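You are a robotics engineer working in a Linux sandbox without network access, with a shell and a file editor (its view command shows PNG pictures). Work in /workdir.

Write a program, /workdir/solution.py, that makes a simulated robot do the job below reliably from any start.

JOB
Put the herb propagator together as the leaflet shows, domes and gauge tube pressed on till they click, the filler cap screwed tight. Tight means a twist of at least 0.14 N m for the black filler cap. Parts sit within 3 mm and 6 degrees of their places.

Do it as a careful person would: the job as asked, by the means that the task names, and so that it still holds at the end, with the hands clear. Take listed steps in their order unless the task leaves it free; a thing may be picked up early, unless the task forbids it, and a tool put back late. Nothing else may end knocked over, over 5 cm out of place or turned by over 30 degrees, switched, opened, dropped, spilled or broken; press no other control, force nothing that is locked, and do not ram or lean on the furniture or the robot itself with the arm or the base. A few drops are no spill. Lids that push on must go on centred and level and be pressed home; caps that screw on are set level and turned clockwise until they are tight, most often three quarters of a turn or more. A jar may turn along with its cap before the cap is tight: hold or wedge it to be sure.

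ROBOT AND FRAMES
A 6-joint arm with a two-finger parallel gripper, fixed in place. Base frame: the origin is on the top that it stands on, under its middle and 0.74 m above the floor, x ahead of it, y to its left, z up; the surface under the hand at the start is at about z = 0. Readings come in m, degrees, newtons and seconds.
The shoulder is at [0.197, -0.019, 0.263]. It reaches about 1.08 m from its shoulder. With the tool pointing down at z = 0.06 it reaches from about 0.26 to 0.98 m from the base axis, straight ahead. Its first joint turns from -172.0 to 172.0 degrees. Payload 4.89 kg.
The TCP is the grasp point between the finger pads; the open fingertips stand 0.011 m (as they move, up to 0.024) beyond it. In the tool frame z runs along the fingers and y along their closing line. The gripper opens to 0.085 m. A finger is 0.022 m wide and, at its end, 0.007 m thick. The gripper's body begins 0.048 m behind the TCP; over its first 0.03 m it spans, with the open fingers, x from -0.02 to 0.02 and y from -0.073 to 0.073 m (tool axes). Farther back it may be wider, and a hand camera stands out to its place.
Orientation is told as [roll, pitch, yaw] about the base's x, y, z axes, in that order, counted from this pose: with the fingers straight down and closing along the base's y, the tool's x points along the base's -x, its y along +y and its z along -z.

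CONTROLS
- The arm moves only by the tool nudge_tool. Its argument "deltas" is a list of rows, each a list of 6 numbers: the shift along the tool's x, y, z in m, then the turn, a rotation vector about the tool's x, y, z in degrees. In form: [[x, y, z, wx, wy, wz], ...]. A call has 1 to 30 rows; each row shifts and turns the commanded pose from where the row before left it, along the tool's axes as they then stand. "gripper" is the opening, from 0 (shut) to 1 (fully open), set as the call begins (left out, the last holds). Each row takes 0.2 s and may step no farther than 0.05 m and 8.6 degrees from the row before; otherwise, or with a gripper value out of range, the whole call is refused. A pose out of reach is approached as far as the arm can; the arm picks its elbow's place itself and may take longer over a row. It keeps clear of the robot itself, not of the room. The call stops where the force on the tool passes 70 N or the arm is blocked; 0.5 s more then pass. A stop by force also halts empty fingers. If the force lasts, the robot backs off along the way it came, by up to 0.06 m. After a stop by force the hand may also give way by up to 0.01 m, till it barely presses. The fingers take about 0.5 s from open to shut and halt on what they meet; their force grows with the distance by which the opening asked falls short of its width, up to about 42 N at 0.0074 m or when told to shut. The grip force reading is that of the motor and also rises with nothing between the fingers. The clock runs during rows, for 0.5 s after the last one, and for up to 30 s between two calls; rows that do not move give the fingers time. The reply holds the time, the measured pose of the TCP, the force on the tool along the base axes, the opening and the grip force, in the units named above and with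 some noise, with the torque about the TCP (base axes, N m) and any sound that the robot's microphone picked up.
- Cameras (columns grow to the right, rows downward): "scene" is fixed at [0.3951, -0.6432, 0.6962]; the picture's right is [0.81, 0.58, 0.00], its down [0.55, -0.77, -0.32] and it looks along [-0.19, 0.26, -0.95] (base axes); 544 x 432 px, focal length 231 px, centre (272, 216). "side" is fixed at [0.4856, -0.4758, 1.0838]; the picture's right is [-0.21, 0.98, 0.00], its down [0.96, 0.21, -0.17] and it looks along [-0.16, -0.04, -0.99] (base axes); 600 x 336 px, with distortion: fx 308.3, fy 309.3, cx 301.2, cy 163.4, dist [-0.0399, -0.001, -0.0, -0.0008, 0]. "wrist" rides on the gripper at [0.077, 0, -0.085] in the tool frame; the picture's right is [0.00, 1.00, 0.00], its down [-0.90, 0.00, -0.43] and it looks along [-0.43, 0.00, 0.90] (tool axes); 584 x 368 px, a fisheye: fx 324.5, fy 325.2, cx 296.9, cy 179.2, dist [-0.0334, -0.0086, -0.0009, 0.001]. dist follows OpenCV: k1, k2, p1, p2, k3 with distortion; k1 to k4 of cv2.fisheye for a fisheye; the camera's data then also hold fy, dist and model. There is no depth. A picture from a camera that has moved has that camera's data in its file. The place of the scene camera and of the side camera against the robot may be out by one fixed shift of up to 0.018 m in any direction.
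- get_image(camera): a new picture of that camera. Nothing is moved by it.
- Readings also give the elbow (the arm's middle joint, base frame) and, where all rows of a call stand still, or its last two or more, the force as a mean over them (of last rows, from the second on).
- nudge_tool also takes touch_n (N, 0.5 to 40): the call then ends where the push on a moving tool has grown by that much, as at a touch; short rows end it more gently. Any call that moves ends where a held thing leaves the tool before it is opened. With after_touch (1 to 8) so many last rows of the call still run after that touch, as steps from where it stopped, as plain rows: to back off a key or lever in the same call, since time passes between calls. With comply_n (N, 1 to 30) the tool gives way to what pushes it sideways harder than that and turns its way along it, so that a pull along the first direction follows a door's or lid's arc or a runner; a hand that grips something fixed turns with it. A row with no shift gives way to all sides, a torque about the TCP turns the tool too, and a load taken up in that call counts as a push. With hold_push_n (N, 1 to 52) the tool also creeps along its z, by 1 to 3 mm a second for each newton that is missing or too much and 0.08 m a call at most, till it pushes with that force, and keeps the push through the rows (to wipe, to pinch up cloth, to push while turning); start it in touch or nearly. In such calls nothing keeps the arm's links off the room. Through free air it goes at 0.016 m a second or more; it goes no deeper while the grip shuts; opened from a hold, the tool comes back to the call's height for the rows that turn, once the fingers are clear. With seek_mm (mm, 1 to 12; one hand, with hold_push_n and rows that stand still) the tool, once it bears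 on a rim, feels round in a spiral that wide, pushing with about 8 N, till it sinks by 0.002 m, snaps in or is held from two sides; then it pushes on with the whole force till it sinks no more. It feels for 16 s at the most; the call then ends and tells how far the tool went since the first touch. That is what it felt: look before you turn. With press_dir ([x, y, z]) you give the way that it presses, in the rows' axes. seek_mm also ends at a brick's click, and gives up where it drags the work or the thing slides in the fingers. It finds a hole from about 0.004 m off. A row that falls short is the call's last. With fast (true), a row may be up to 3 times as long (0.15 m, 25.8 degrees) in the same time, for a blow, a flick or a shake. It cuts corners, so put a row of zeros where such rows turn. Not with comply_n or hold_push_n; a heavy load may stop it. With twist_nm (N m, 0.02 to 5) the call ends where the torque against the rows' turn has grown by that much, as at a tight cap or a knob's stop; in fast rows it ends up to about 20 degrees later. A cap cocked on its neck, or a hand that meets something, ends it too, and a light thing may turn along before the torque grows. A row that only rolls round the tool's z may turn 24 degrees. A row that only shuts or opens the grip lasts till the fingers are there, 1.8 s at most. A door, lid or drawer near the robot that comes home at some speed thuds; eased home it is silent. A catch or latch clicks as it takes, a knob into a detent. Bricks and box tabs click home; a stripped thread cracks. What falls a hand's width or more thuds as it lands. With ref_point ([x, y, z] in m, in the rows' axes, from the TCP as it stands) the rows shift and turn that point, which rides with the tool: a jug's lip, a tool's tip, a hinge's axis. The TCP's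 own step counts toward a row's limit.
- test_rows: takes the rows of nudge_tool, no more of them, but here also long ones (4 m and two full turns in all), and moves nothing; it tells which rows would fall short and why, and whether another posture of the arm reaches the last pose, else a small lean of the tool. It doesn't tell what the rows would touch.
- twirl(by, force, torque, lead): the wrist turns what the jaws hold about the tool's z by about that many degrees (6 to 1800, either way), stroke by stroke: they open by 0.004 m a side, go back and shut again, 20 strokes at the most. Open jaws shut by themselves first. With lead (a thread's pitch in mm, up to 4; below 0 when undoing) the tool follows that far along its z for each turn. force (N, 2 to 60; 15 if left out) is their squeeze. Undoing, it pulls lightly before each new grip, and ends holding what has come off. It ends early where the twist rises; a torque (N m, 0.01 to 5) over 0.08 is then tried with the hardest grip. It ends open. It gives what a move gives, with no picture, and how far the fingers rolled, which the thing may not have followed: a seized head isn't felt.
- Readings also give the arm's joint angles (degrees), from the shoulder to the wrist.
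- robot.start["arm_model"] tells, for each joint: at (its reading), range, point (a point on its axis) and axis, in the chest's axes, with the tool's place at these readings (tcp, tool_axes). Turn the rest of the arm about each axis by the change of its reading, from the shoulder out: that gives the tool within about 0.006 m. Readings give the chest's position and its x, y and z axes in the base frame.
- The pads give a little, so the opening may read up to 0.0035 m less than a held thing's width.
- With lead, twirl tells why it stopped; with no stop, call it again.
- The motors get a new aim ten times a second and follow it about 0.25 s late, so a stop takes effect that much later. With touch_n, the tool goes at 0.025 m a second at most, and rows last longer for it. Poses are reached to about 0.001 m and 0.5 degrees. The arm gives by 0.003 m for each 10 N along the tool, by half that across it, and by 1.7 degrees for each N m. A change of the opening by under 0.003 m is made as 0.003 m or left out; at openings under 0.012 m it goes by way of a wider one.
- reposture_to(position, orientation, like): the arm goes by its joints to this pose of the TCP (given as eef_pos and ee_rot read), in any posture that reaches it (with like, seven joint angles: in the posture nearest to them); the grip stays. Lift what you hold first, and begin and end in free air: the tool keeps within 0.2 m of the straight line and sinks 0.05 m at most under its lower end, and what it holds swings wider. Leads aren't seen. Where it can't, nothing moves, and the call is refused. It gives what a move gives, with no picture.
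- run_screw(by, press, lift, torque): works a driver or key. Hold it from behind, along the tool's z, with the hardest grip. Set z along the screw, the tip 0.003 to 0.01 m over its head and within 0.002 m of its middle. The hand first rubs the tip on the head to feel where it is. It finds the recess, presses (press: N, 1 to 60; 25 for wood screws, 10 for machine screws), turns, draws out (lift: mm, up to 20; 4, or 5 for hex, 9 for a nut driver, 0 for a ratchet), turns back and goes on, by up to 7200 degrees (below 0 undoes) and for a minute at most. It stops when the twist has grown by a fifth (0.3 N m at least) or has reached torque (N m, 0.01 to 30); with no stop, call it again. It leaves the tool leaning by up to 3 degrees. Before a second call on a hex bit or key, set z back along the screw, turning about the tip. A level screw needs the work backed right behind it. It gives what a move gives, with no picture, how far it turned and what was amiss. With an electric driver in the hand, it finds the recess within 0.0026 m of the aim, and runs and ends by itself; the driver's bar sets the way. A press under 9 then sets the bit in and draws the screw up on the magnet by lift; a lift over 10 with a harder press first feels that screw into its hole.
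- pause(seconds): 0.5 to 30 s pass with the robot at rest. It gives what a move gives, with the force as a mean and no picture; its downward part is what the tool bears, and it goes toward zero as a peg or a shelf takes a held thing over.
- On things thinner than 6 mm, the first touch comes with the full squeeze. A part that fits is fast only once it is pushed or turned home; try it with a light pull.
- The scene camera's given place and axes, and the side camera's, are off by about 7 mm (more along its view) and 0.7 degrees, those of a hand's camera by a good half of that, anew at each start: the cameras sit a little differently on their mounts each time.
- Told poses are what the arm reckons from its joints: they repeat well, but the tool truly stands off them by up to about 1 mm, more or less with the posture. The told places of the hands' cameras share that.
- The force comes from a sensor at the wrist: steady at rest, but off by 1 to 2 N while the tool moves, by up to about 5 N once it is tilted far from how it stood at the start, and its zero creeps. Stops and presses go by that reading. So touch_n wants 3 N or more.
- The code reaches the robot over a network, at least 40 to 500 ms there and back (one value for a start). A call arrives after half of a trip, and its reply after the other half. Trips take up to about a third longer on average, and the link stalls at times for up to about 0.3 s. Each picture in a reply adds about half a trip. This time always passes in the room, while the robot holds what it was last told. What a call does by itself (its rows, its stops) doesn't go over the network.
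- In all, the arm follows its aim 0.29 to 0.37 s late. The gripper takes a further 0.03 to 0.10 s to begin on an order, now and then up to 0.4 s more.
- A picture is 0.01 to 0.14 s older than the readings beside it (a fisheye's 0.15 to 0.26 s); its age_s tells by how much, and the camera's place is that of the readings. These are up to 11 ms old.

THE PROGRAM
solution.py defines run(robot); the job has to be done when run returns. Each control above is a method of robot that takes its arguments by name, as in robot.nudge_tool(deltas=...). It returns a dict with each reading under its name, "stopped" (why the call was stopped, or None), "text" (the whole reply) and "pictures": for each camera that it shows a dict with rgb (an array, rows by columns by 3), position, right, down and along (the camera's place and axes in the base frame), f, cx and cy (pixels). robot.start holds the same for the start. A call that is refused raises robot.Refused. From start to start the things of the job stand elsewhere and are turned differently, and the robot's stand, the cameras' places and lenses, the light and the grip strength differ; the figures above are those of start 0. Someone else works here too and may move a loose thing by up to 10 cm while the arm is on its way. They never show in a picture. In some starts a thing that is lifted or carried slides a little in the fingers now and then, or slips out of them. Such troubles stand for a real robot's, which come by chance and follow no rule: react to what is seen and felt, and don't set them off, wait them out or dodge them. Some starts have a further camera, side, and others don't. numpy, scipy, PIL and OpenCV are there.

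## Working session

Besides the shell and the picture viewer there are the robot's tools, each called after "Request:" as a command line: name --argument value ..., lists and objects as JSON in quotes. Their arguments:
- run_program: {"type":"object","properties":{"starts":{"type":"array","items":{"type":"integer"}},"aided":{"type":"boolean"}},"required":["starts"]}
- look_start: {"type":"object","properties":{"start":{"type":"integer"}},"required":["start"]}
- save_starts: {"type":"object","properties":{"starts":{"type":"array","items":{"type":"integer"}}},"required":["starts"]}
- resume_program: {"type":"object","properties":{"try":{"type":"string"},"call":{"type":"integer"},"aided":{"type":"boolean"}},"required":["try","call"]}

Start 0 reads:
t: 0.0
eef_pos: [0.1245, -0.5124, 0.3476]
ee_rot: [0.0, 0.0, -0.1]
contact_force: [0.0, 0.0, 0.0]
ft_torque: [0.0, 0.0, 0.0]
width: 0.0853
finger_force: 0.1
joint angles: [-97.8, 2.6, 0.0, 101.9, 104.5, 90.0, -97.8]
elbow: [0.064, -0.02, 0.6882]
chest position: [-0.0001, -0.0, 0.263]
chest axes: [[1.0, 0.0, 0.0], [0.0, 1.0, 0.0], [0.0, 0.0, 1.0]]
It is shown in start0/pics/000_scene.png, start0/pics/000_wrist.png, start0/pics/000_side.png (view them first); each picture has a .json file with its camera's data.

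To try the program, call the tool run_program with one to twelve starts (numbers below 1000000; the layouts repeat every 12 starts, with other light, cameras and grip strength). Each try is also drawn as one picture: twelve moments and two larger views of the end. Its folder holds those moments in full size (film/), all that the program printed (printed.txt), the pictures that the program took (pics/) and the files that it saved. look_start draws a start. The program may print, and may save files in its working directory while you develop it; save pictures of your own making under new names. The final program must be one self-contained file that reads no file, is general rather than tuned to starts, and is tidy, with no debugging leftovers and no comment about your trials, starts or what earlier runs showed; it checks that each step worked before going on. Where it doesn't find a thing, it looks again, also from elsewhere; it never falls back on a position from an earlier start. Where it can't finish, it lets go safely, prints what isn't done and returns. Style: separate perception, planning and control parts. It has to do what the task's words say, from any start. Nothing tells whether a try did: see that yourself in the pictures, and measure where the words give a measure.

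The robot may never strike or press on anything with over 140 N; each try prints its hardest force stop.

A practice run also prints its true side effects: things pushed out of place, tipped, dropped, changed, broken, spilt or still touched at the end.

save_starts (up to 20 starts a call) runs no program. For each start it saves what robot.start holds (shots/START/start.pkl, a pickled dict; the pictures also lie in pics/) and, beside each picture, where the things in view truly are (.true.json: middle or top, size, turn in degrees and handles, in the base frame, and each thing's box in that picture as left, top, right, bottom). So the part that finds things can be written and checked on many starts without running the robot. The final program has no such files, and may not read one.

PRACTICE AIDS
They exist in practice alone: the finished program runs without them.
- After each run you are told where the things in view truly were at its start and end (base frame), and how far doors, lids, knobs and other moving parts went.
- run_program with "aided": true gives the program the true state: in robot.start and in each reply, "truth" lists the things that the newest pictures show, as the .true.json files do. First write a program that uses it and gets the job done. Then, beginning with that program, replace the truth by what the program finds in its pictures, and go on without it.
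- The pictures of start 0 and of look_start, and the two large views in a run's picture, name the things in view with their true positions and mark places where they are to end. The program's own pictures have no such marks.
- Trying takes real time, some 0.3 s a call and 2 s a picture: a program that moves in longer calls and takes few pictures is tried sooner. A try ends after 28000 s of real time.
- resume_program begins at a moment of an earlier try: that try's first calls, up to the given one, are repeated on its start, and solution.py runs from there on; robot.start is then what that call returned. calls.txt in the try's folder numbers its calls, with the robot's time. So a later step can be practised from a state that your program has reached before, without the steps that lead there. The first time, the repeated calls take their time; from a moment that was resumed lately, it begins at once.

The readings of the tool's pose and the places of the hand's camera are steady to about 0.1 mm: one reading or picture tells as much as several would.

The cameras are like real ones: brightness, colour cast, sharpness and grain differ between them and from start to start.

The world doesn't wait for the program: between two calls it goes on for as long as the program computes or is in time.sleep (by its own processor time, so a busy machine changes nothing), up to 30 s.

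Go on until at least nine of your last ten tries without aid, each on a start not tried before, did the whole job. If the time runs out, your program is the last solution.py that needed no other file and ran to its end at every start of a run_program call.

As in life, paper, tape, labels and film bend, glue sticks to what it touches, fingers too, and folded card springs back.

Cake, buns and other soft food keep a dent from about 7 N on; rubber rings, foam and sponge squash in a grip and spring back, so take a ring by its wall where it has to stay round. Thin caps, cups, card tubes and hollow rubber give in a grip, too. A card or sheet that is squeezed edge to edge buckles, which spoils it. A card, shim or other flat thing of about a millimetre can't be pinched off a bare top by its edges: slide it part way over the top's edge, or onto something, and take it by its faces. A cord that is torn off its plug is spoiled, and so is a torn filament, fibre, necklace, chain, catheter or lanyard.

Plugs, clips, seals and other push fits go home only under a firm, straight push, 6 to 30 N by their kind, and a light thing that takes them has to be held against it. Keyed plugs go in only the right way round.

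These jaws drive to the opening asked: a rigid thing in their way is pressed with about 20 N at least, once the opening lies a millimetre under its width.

```bash
cd /workdir; ls -laR . | head -50; cat start0/pics/*.json; nproc; free -g; python3 -V; pip list 2>/dev/null | head -50
```

```text
.:
total 16
drwxr-xr-x  4 agent agent 4096 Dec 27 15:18 .
drwxr-xr-x 22 root  root  4096 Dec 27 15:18 ..
drwxr-xr-x  2 agent agent 4096 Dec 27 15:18 pics
drwxr-xr-x  3 agent agent 4096 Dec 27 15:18 start0

./pics:
total 8
drwxr-xr-x 2 agent agent 4096 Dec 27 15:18 .
drwxr-xr-x 4 agent agent 4096 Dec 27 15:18 ..

./start0:
total 12
drwxr-xr-x 3 agent agent 4096 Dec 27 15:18 .
drwxr-xr-x 4 agent agent 4096 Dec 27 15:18 ..
drwxr-xr-x 2 agent agent 4096 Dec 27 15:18 pics

./start0/pics:
total 1028
drwxr-xr-x 2 agent agent   4096 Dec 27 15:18 .
drwxr-xr-x 3 agent agent   4096 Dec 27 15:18 ..
-rw-r--r-- 1 agent agent    197 Jan  1  1970 000_scene.json
-rw-r--r-- 1 agent agent 379072 Jan  1  1970 000_scene.png
-rw-r--r-- 1 agent agent    274 Jan  1  1970 000_side.json
-rw-r--r-- 1 agent agent 301028 Jan  1  1970 000_side.png
-rw-r--r-- 1 agent agent    271 Jan  1  1970 000_wrist.json
-rw-r--r-- 1 agent agent 347481 Jan  1  1970 000_wrist.png
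{"position": [0.3951, -0.6432, 0.6962], "right": [0.8122, 0.5833, 0.0], "down": [0.5531, -0.7702, -0.3177], "along": [-0.1853, 0.258, -0.9482], "f": 231.0, "cx": 272.0, "cy": 216.0, "age_s": 0.038}{"position": [0.4856, -0.4758, 1.0838], "right": [-0.2145, 0.9767, 0.0], "down": [0.963, 0.2115, -0.1668], "along": [-0.1629, -0.0358, -0.986], "f": 308.3, "cx": 301.2, "cy": 163.4, "fy": 309.3, "dist": [-0.0399, -0.001, -0.0, -0.0008, 0], "model": "radial", "age_s": 0.025}{"position": [0.0481, -0.5128, 0.4327], "right": [0.0014, 1.0, 0.0007], "down": [0.9026, -0.0016, 0.4304], "along": [0.4304, -0.0, -0.9026], "f": 324.5, "cx": 296.9, "cy": 179.2, "fy": 325.2, "dist": [-0.0334, -0.0086, -0.0009, 0.001], "model": "fisheye", "age_s": 0.197}2
               total        used        free      shared  buff/cache   available
Mem:               3           0           3           0           0           3
Swap:              0           0           0
Python 3.13.15
```

View /workdir/start0/pics/000_scene.png

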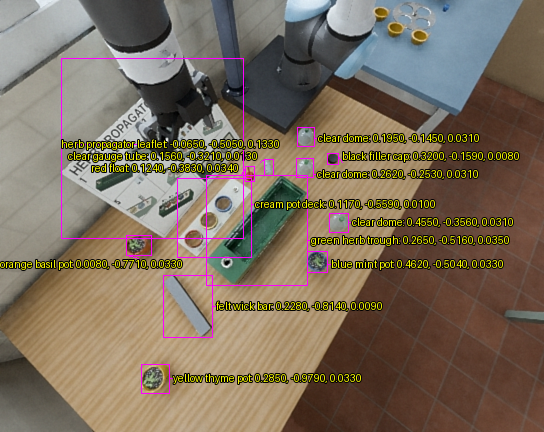

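View /workdir/start0/pics/000_wrist.png

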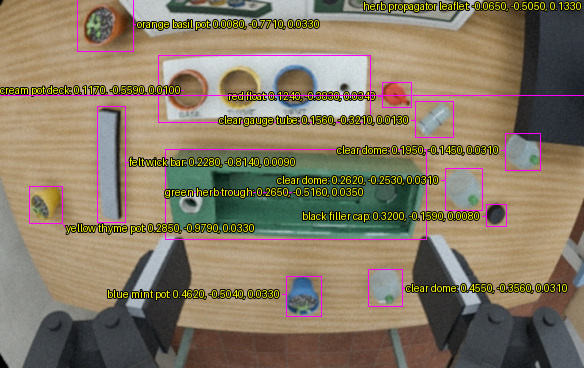

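View /workdir/start0/pics/000_side.png

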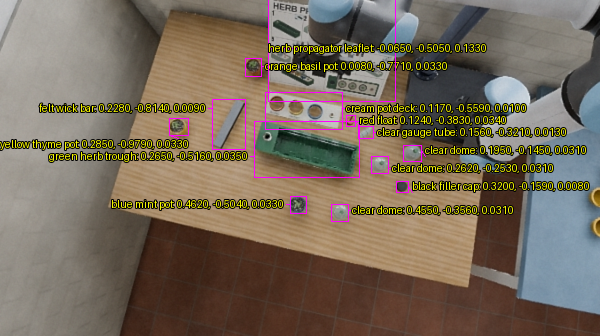

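Request:
save_starts --starts '[0,1,2,3,4,5,6,7,8,9,10,11]'

```text
shots/0: start.pkl, pics/000_scene.true.json, pics/000_wrist.true.json, pics/000_side.true.json
shots/1: start.pkl, pics/000_scene.true.json, pics/000_wrist.true.json, pics/000_side.true.json
shots/2: start.pkl, pics/000_scene.true.json, pics/000_wrist.true.json, pics/000_side.true.json
shots/3: start.pkl, pics/000_scene.true.json, pics/000_wrist.true.json, pics/000_side.true.json
shots/4: start.pkl, pics/000_scene.true.json, pics/000_wrist.true.json, pics/000_side.true.json
shots/5: start.pkl, pics/000_scene.true.json, pics/000_wrist.true.json, pics/000_side.true.json
shots/6: start.pkl, pics/000_scene.true.json, pics/000_wrist.true.json, pics/000_side.true.json
shots/7: start.pkl, pics/000_scene.true.json, pics/000_wrist.true.json, pics/000_side.true.json
shots/8: start.pkl, pics/000_scene.true.json, pics/000_wrist.true.json, pics/000_side.true.json
shots/9: start.pkl, pics/000_scene.true.json, pics/000_wrist.true.json, pics/000_side.true.json
shots/10: start.pkl, pics/000_scene.true.json, pics/000_wrist.true.json, pics/000_side.true.json
shots/11: start.pkl, pics/000_scene.true.json, pics/000_wrist.true.json, pics/000_side.true.json
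```

```bash
cd /workdir; ls -R shots/0; cat shots/0/pics/000_scene.true.json; echo; python3 -c "
import pickle
d=pickle.load(open('shots/0/start.pkl','rb'))
for k,v in d.items():
    if k=='pictures':
        for c,p in v.items(): print(c,{a:(b.shape if a=='rgb' else b) for a,b in p.items()})
    else: print(k,v)
import cv2,numpy,scipy,PIL
print(cv2.__version__,numpy.__version__,scipy.__version__,PIL.__version__)
"
```

```text
shots/0:
pics
start.pkl

shots/0/pics:
000_scene.json
000_scene.png
000_scene.true.json
000_side.json
000_side.png
000_side.true.json
000_wrist.json
000_wrist.png
000_wrist.true.json
{"time_s": 0.0, "things": [{"name": "green herb trough", "centre": [0.265, -0.516, 0.035], "size": [0.35, 0.105, 0.07], "yaw": 87.0, "tilt": 0, "foot_top_z": [0.0, 0.07], "box": [206, 175, 307, 285]}, {"name": "felt wick bar", "centre": [0.228, -0.814, 0.009], "size": [0.19, 0.034, 0.018], "yaw": 167.0, "tilt": 0, "foot_top_z": [0.0, 0.019], "box": [163, 275, 212, 337]}, {"name": "red float", "centre": [0.124, -0.383, 0.034], "size": [0.03, 0.03, 0.068], "yaw": 24.0, "tilt": 0, "foot_top_z": [0.0, 0.068], "box": [245, 166, 254, 181]}, {"name": "cream pot deck", "centre": [0.117, -0.559, 0.01], "size": [0.274, 0.085, 0.019], "yaw": 90.0, "tilt": 0, "foot_top_z": [0.0, 0.019], "box": [177, 178, 251, 257]}, {"name": "orange basil pot", "centre": [0.008, -0.771, 0.033], "size": [0.056, 0.056, 0.066], "yaw": 15.0, "tilt": 0, "foot_top_z": [0.0, 0.066], "box": [126, 235, 151, 255]}, {"name": "yellow thyme pot", "centre": [0.285, -0.979, 0.033], "size": [0.056, 0.056, 0.066], "yaw": 28.0, "tilt": 0, "foot_top_z": [0.0, 0.066], "box": [141, 364, 169, 393]}, {"name": "blue mint pot", "centre": [0.462, -0.504, 0.033], "size": [0.056, 0.056, 0.066], "yaw": -136.0, "tilt": 0, "foot_top_z":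 [0.0, 0.066], "box": [307, 251, 327, 272]}, {"name": "clear dome", "centre": [0.195, -0.145, 0.031], "size": [0.056, 0.056, 0.062], "yaw": 65.0, "tilt": 0, "foot_top_z": [0.0, 0.062], "box": [297, 127, 314, 146]}, {"name": "clear dome", "centre": [0.455, -0.356, 0.031], "size": [0.056, 0.056, 0.062], "yaw": -132.0, "tilt": 0, "foot_top_z": [0.0, 0.062], "box": [329, 213, 348, 232]}, {"name": "clear dome", "centre": [0.262, -0.253, 0.031], "size": [0.056, 0.056, 0.062], "yaw": -21.0, "tilt": 0, "foot_top_z": [0.0, 0.062], "box": [296, 158, 313, 177]}, {"name": "clear gauge tube", "centre": [0.156, -0.321, 0.013], "size": [0.025, 0.025, 0.05], "yaw": 154.0, "tilt": 90, "foot_top_z": [0.0, 0.025], "box": [264, 159, 273, 175]}, {"name": "black filler cap", "centre": [0.32, -0.159, 0.008], "size": [0.036, 0.036, 0.016], "yaw": 34.0, "tilt": 0, "foot_top_z": [0.0, 0.016], "box": [327, 153, 338, 164]}, {"name": "herb propagator leaflet", "centre": [-0.065, -0.505, 0.133], "size": [0.42, 0.193, 0.265], "yaw": 92.0, "tilt": 0, "foot_top_z": [0.0, 0.265], "box": [61, 58, 243, 238]}]}
stopped None
text t: 0.0
eef_pos: [0.1245, -0.5124, 0.3476]
ee_rot: [0.0, 0.0, -0.1]
contact_force: [0.0, 0.0, 0.0]
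ft_torque: [0.0, 0.0, 0.0]
width: 0.0853
finger_force: 0.1
joint angles: [-97.8, 2.6, 0.0, 101.9, 104.5, 90.0, -97.8]
elbow: [0.064, -0.02, 0.6882]
chest position: [-0.0001, -0.0, 0.263]
chest axes: [[1.0, 0.0, 0.0], [0.0, 1.0, 0.0], [0.0, 0.0, 1.0]]
t 0.0
eef_pos [0.1245, -0.5124, 0.3476]
ee_rot [0.0, 0.0, -0.1]
contact_force [0.0, 0.0, 0.0]
ft_torque [0.0, 0.0, 0.0]
width 0.0853
finger_force 0.1
joint angles [-97.8, 2.6, 0.0, 101.9, 104.5, 90.0, -97.8]
elbow [0.064, -0.02, 0.6882]
chest position [-0.0001, -0.0, 0.263]
chest axes [[1.0, 0.0, 0.0], [0.0, 1.0, 0.0], [0.0, 0.0, 1.0]]
scene {'position': array([ 0.3951, -0.6432,  0.6962]), 'right': array([0.8122, 0.5833, 0.    ]), 'down': array([ 0.5531, -0.7702, -0.3177]), 'along': array([-0.1853,  0.258 , -0.9482]), 'f': 231.0, 'cx': 272.0, 'cy': 216.0, 'age_s': 0.038, 'rgb': (432, 544, 3)}
wrist {'position': array([ 0.0481, -0.5128,  0.4327]), 'right': array([1.4e-03, 1.0e+00, 7.0e-04]), 'down': array([ 0.9026, -0.0016,  0.4304]), 'along': array([ 0.4304, -0.    , -0.9026]), 'f': 324.5, 'cx': 296.9, 'cy': 179.2, 'fy': 325.2, 'dist': array([-0.0334, -0.0086, -0.0009,  0.001 ]), 'model': 'fisheye', 'age_s': 0.197, 'rgb': (368, 584, 3)}
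side {'position': array([ 0.4856, -0.4758,  1.0838]), 'right': array([-0.2145,  0.9767,  0.    ]), 'down': array([ 0.963 ,  0.2115, -0.1668]), 'along': array([-0.1629, -0.0358, -0.986 ]), 'f': 308.3, 'cx': 301.2, 'cy': 163.4, 'fy': 309.3, 'dist': array([-0.0399, -0.001 , -0.    , -0.0008,  0.    ]), 'model': 'radial', 'age_s': 0.025, 'rgb': (336, 600, 3)}
arm_model {'at': [-97.84, 2.62, 0.0, 101.87, 104.47, 90.03, -97.78], 'range': [[-170.0, 170.0], [-95.0, 112.0], [0.0, 0.0], [2.0, 164.0], [-66.0, 273.0], [-170.0, 170.0], [-175.0, 175.0]], 'point': [[0.06, 0.0, 0.0], [0.1967, -0.0188, 0.0], [0.1967, -0.0188, 0.0], [0.0643, -0.0202, 0.4246], [0.0125, -0.3962, 0.3266], [0.1383, -0.4135, 0.3266], [0.1246, -0.5125, 0.2265]], 'axis': [[0.0, 0.0, 1.0], [0.9906, -0.1365, 0.0], [0.0, 0.0, 0.0], [0.9906, -0.1365, 0.0], [-0.9906, 0.1365, 0.0], [0.1365, 0.9906, 0.0002], [-0.0006, 0.0003, -1.0]], 'slides': [False, False, False, False, False, False, False], 'tcp': [0.1245, -0.5125, 0.0845], 'tool_axes': [[-1.0, 0.0012, 0.0006], [0.0012, 1.0, 0.0003], [-0.0006, 0.0003, -1.0]]}
4.12.0 2.3.5 1.16.1 12.3.0
```

```bash
cd /workdir; mkdir -p dev; cat > dev/mont.py <<'E'
import pickle,cv2,numpy as np,sys
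for cam in ['scene','wrist','side']:
    ims=[]
    for s in range(12):
        d=pickle.load(open(f'shots/{s}/start.pkl','rb'))
        p=d['pictures'].get(cam)
        if p is None: ims.append(np.zeros((432,600,3),np.uint8)); continue
        im=np.zeros((432,600,3),np.uint8); r=p['rgb']; im[:r.shape[0],:r.shape[1]]=r[:432,:600]
        cv2.putText(im,str(s),(5,25),0,1,(255,0,0),2)
        ims.append(im)
        print(cam,s,r.shape,p['position'],p['along'],p['f'],p.get('dist'), d['eef_pos'],d['ee_rot'])
    M=np.vstack([np.hstack(ims[i*3:i*3+3]) for i in range(4)])
    cv2.imwrite(f'dev/m_{cam}.png',M[:,:,::-1])
E
python3 dev/mont.py
```

```text
scene 0 (432, 544, 3) [ 0.3951 -0.6432  0.6962] [-0.1853  0.258  -0.9482] 231.0 None [0.1245, -0.5124, 0.3476] [0.0, 0.0, -0.1]
scene 1 (432, 544, 3) [ 0.4044 -0.4857  0.5395] [ 0.1671  0.5443 -0.8221] 182.3 None [0.5126, 0.1182, 0.3565] [0.1, -0.1, 0.0]
scene 2 (432, 544, 3) [0.0557 0.6462 0.5358] [ 0.2207 -0.1445 -0.9646] 218.1 None [0.2223, 0.568, 0.2715] [0.0, 0.0, 0.0]
scene 3 (432, 544, 3) [ 0.3907 -0.6438  0.6974] [-0.3535  0.2377 -0.9047] 251.8 None [0.0518, -0.4753, 0.3417] [0.0, 0.1, 0.0]
scene 4 (432, 544, 3) [ 0.23   -0.4858  0.5414] [ 0.3801  0.5408 -0.7504] 182.3 None [0.5212, 0.1298, 0.3552] [0.0, 0.0, 0.1]
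scene 5 (432, 544, 3) [ 0.0608 -0.6544  0.6976] [ 0.413  -0.1671 -0.8952] 208.7 None [0.3572, -0.4456, 0.2928] [0.0, 0.0, 0.0]
scene 6 (432, 544, 3) [ 0.402  -0.4889  0.6975] [ 0.0742  0.4273 -0.9011] 249.8 None [0.2284, -0.4224, 0.3409] [0.0, 0.0, 0.0]
scene 7 (432, 544, 3) [ 0.0552 -0.6462  0.6956] [ 0.1995  0.1433 -0.9694] 264.6 None [0.3153, -0.528, 0.2975] [0.1, 0.0, 0.0]
scene 8 (432, 544, 3) [ 0.2216 -0.6403  0.5368] [ 0.0613  0.3711 -0.9266] 182.3 None [0.2674, -0.3889, 0.3363] [-0.1, 0.0, 0.0]
scene 9 (432, 544, 3) [ 0.0623 -0.4975  0.698 ] [ 0.468   0.0956 -0.8786] 182.3 None [0.396, -0.4158, 0.3385] [0.0, 0.0, 0.1]
scene 10 (432, 544, 3) [ 0.2266 -0.6497  0.5357] [ 0.252   0.0125 -0.9676] 182.3 None [0.3071, -0.3536, 0.3638] [-0.1, 0.0, 0.0]
scene 11 (432, 544, 3) [ 0.3893 -0.6488  0.6972] [-0.4091  0.047  -0.9113] 213.5 None [0.2361, -0.4444, 0.3016] [0.0, 0.0, 0.0]
wrist 0 (368, 584, 3) [ 0.0481 -0.5128  0.4327] [ 0.4304 -0.     -0.9026] 324.5 [-0.0334 -0.0086 -0.0009  0.001 ] [0.1245, -0.5124, 0.3476] [0.0, 0.0, -0.1]
wrist 1 (368, 584, 3) [0.435  0.1176 0.4417] [ 4.322e-01  4.000e-04 -9.018e-01] 324.5 [-0.0334 -0.0086 -0.0009  0.001 ] [0.5126, 0.1182, 0.3565] [0.1, -0.1, 0.0]
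wrist 2 (368, 584, 3) [0.1458 0.5677 0.3566] [ 4.309e-01 -1.000e-04 -9.024e-01] 324.5 [-0.0334 -0.0086 -0.0009  0.001 ] [0.2223, 0.568, 0.2715] [0.0, 0.0, 0.0]
wrist 3 (368, 584, 3) [-0.0241 -0.4752  0.4267] [ 0.4291  0.0015 -0.9032] 324.5 [-0.0334 -0.0086 -0.0009  0.001 ] [0.0518, -0.4753, 0.3417] [0.0, 0.1, 0.0]
wrist 4 (368, 584, 3) [0.4437 0.1294 0.4406] [ 4.296e-01 -2.000e-04 -9.030e-01] 324.5 [-0.0334 -0.0086 -0.0009  0.001 ] [0.5212, 0.1298, 0.3552] [0.0, 0.0, 0.1]
wrist 5 (368, 584, 3) [ 0.2796 -0.4452  0.3778] [ 4.317e-01  2.000e-04 -9.020e-01] 324.5 [-0.0334 -0.0086 -0.0009  0.001 ] [0.3572, -0.4456, 0.2928] [0.0, 0.0, 0.0]
wrist 6 (368, 584, 3) [ 0.1515 -0.4226  0.426 ] [ 0.4312  0.0014 -0.9023] 324.5 [-0.0334 -0.0086 -0.0009  0.001 ] [0.2284, -0.4224, 0.3409] [0.0, 0.0, 0.0]
wrist 7 (368, 584, 3) [ 0.239  -0.5277  0.3826] [ 0.431   0.0033 -0.9023] 324.5 [-0.0334 -0.0086 -0.0009  0.001 ] [0.3153, -0.528, 0.2975] [0.1, 0.0, 0.0]
wrist 8 (368, 584, 3) [ 0.191  -0.3889  0.4217] [ 0.4292 -0.0019 -0.9032] 324.5 [-0.0334 -0.0086 -0.0009  0.001 ] [0.2674, -0.3889, 0.3363] [-0.1, 0.0, 0.0]
wrist 9 (368, 584, 3) [ 0.3197 -0.4158  0.4237] [ 4.299e-01  9.000e-04 -9.029e-01] 324.5 [-0.0334 -0.0086 -0.0009  0.001 ] [0.396, -0.4158, 0.3385] [0.0, 0.0, 0.1]
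wrist 10 (368, 584, 3) [ 0.2306 -0.3539  0.4492] [ 0.4307 -0.0017 -0.9025] 324.5 [-0.0334 -0.0086 -0.0009  0.001 ] [0.3071, -0.3536, 0.3638] [-0.1, 0.0, 0.0]
wrist 11 (368, 584, 3) [ 0.1592 -0.445   0.3867] [ 4.316e-01  8.000e-04 -9.020e-01] 324.5 [-0.0334 -0.0086 -0.0009  0.001 ] [0.2361, -0.4444, 0.3016] [0.0, 0.0, 0.0]
side 0 (336, 600, 3) [ 0.4856 -0.4758  1.0838] [-0.1629 -0.0358 -0.986 ] 308.3 [-0.0399 -0.001  -0.     -0.0008  0.    ] [0.1245, -0.5124, 0.3476] [0.0, 0.0, -0.1]
side 1 (336, 600, 3) [0.673  0.0379 1.0931] [-0.0865 -0.2854 -0.9545] 381.9 [-0.0399 -0.001  -0.     -0.0008  0.    ] [0.5126, 0.1182, 0.3565] [0.1, -0.1, 0.0]
side 2 (336, 600, 3) [0.1748 0.6129 1.1186] [-0.0118 -0.0831 -0.9965] 332.6 [-0.0399 -0.001  -0.     -0.0008  0.    ] [0.2223, 0.568, 0.2715] [0.0, 0.0, 0.0]
side 3 (336, 600, 3) [ 0.4878 -0.3877  1.0929] [-0.1579 -0.0484 -0.9863] 365.7 [-0.0399 -0.001  -0.     -0.0008  0.    ] [0.0518, -0.4753, 0.3417] [0.0, 0.1, 0.0]
side 4 (336, 600, 3) [0.8753 0.1137 1.131 ] [-0.2387 -0.2373 -0.9416] 385.4 [-0.0399 -0.001  -0.     -0.0008  0.    ] [0.5212, 0.1298, 0.3552] [0.0, 0.0, 0.1]
side 5 (336, 600, 3) [ 0.5163 -0.7203  1.1408] [-0.1795  0.1526 -0.9718] 366.5 [-0.0399 -0.001  -0.     -0.0008  0.    ] [0.3572, -0.4456, 0.2928] [0.0, 0.0, 0.0]
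side 6 (336, 600, 3) [ 0.6697 -0.0308  1.0774] [-0.0853 -0.1999 -0.9761] 318.3 [-0.0399 -0.001  -0.     -0.0008  0.    ] [0.2284, -0.4224, 0.3409] [0.0, 0.0, 0.0]
side 7 (336, 600, 3) [ 0.267  -0.6214  1.5176] [ 0.0424  0.0327 -0.9986] 400.6 [-0.0399 -0.001  -0.     -0.0008  0.    ] [0.3153, -0.528, 0.2975] [0.1, 0.0, 0.0]
side 8 (336, 600, 3) [ 0.0816 -0.6641  1.1196] [ 0.1451  0.2188 -0.9649] 378.7 [-0.0399 -0.001  -0.     -0.0008  0.    ] [0.2674, -0.3889, 0.3363] [-0.1, 0.0, 0.0]
side 9 (336, 600, 3) [ 0.6853 -0.6527  1.4566] [-0.2789  0.1005 -0.9551] 445.1 [-0.0399 -0.001  -0.     -0.0008  0.    ] [0.396, -0.4158, 0.3385] [0.0, 0.0, 0.1]
side 10 (336, 600, 3) [ 0.5923 -0.5707  1.0738] [-0.1485  0.1274 -0.9807] 321.0 [-0.0399 -0.001  -0.     -0.0008  0.    ] [0.3071, -0.3536, 0.3638] [-0.1, 0.0, 0.0]
side 11 (336, 600, 3) [ 0.4682 -0.4917  1.1017] [-0.1089  0.0403 -0.9932] 445.1 [-0.0399 -0.001  -0.     -0.0008  0.    ] [0.2361, -0.4444, 0.3016] [0.0, 0.0, 0.0]
```

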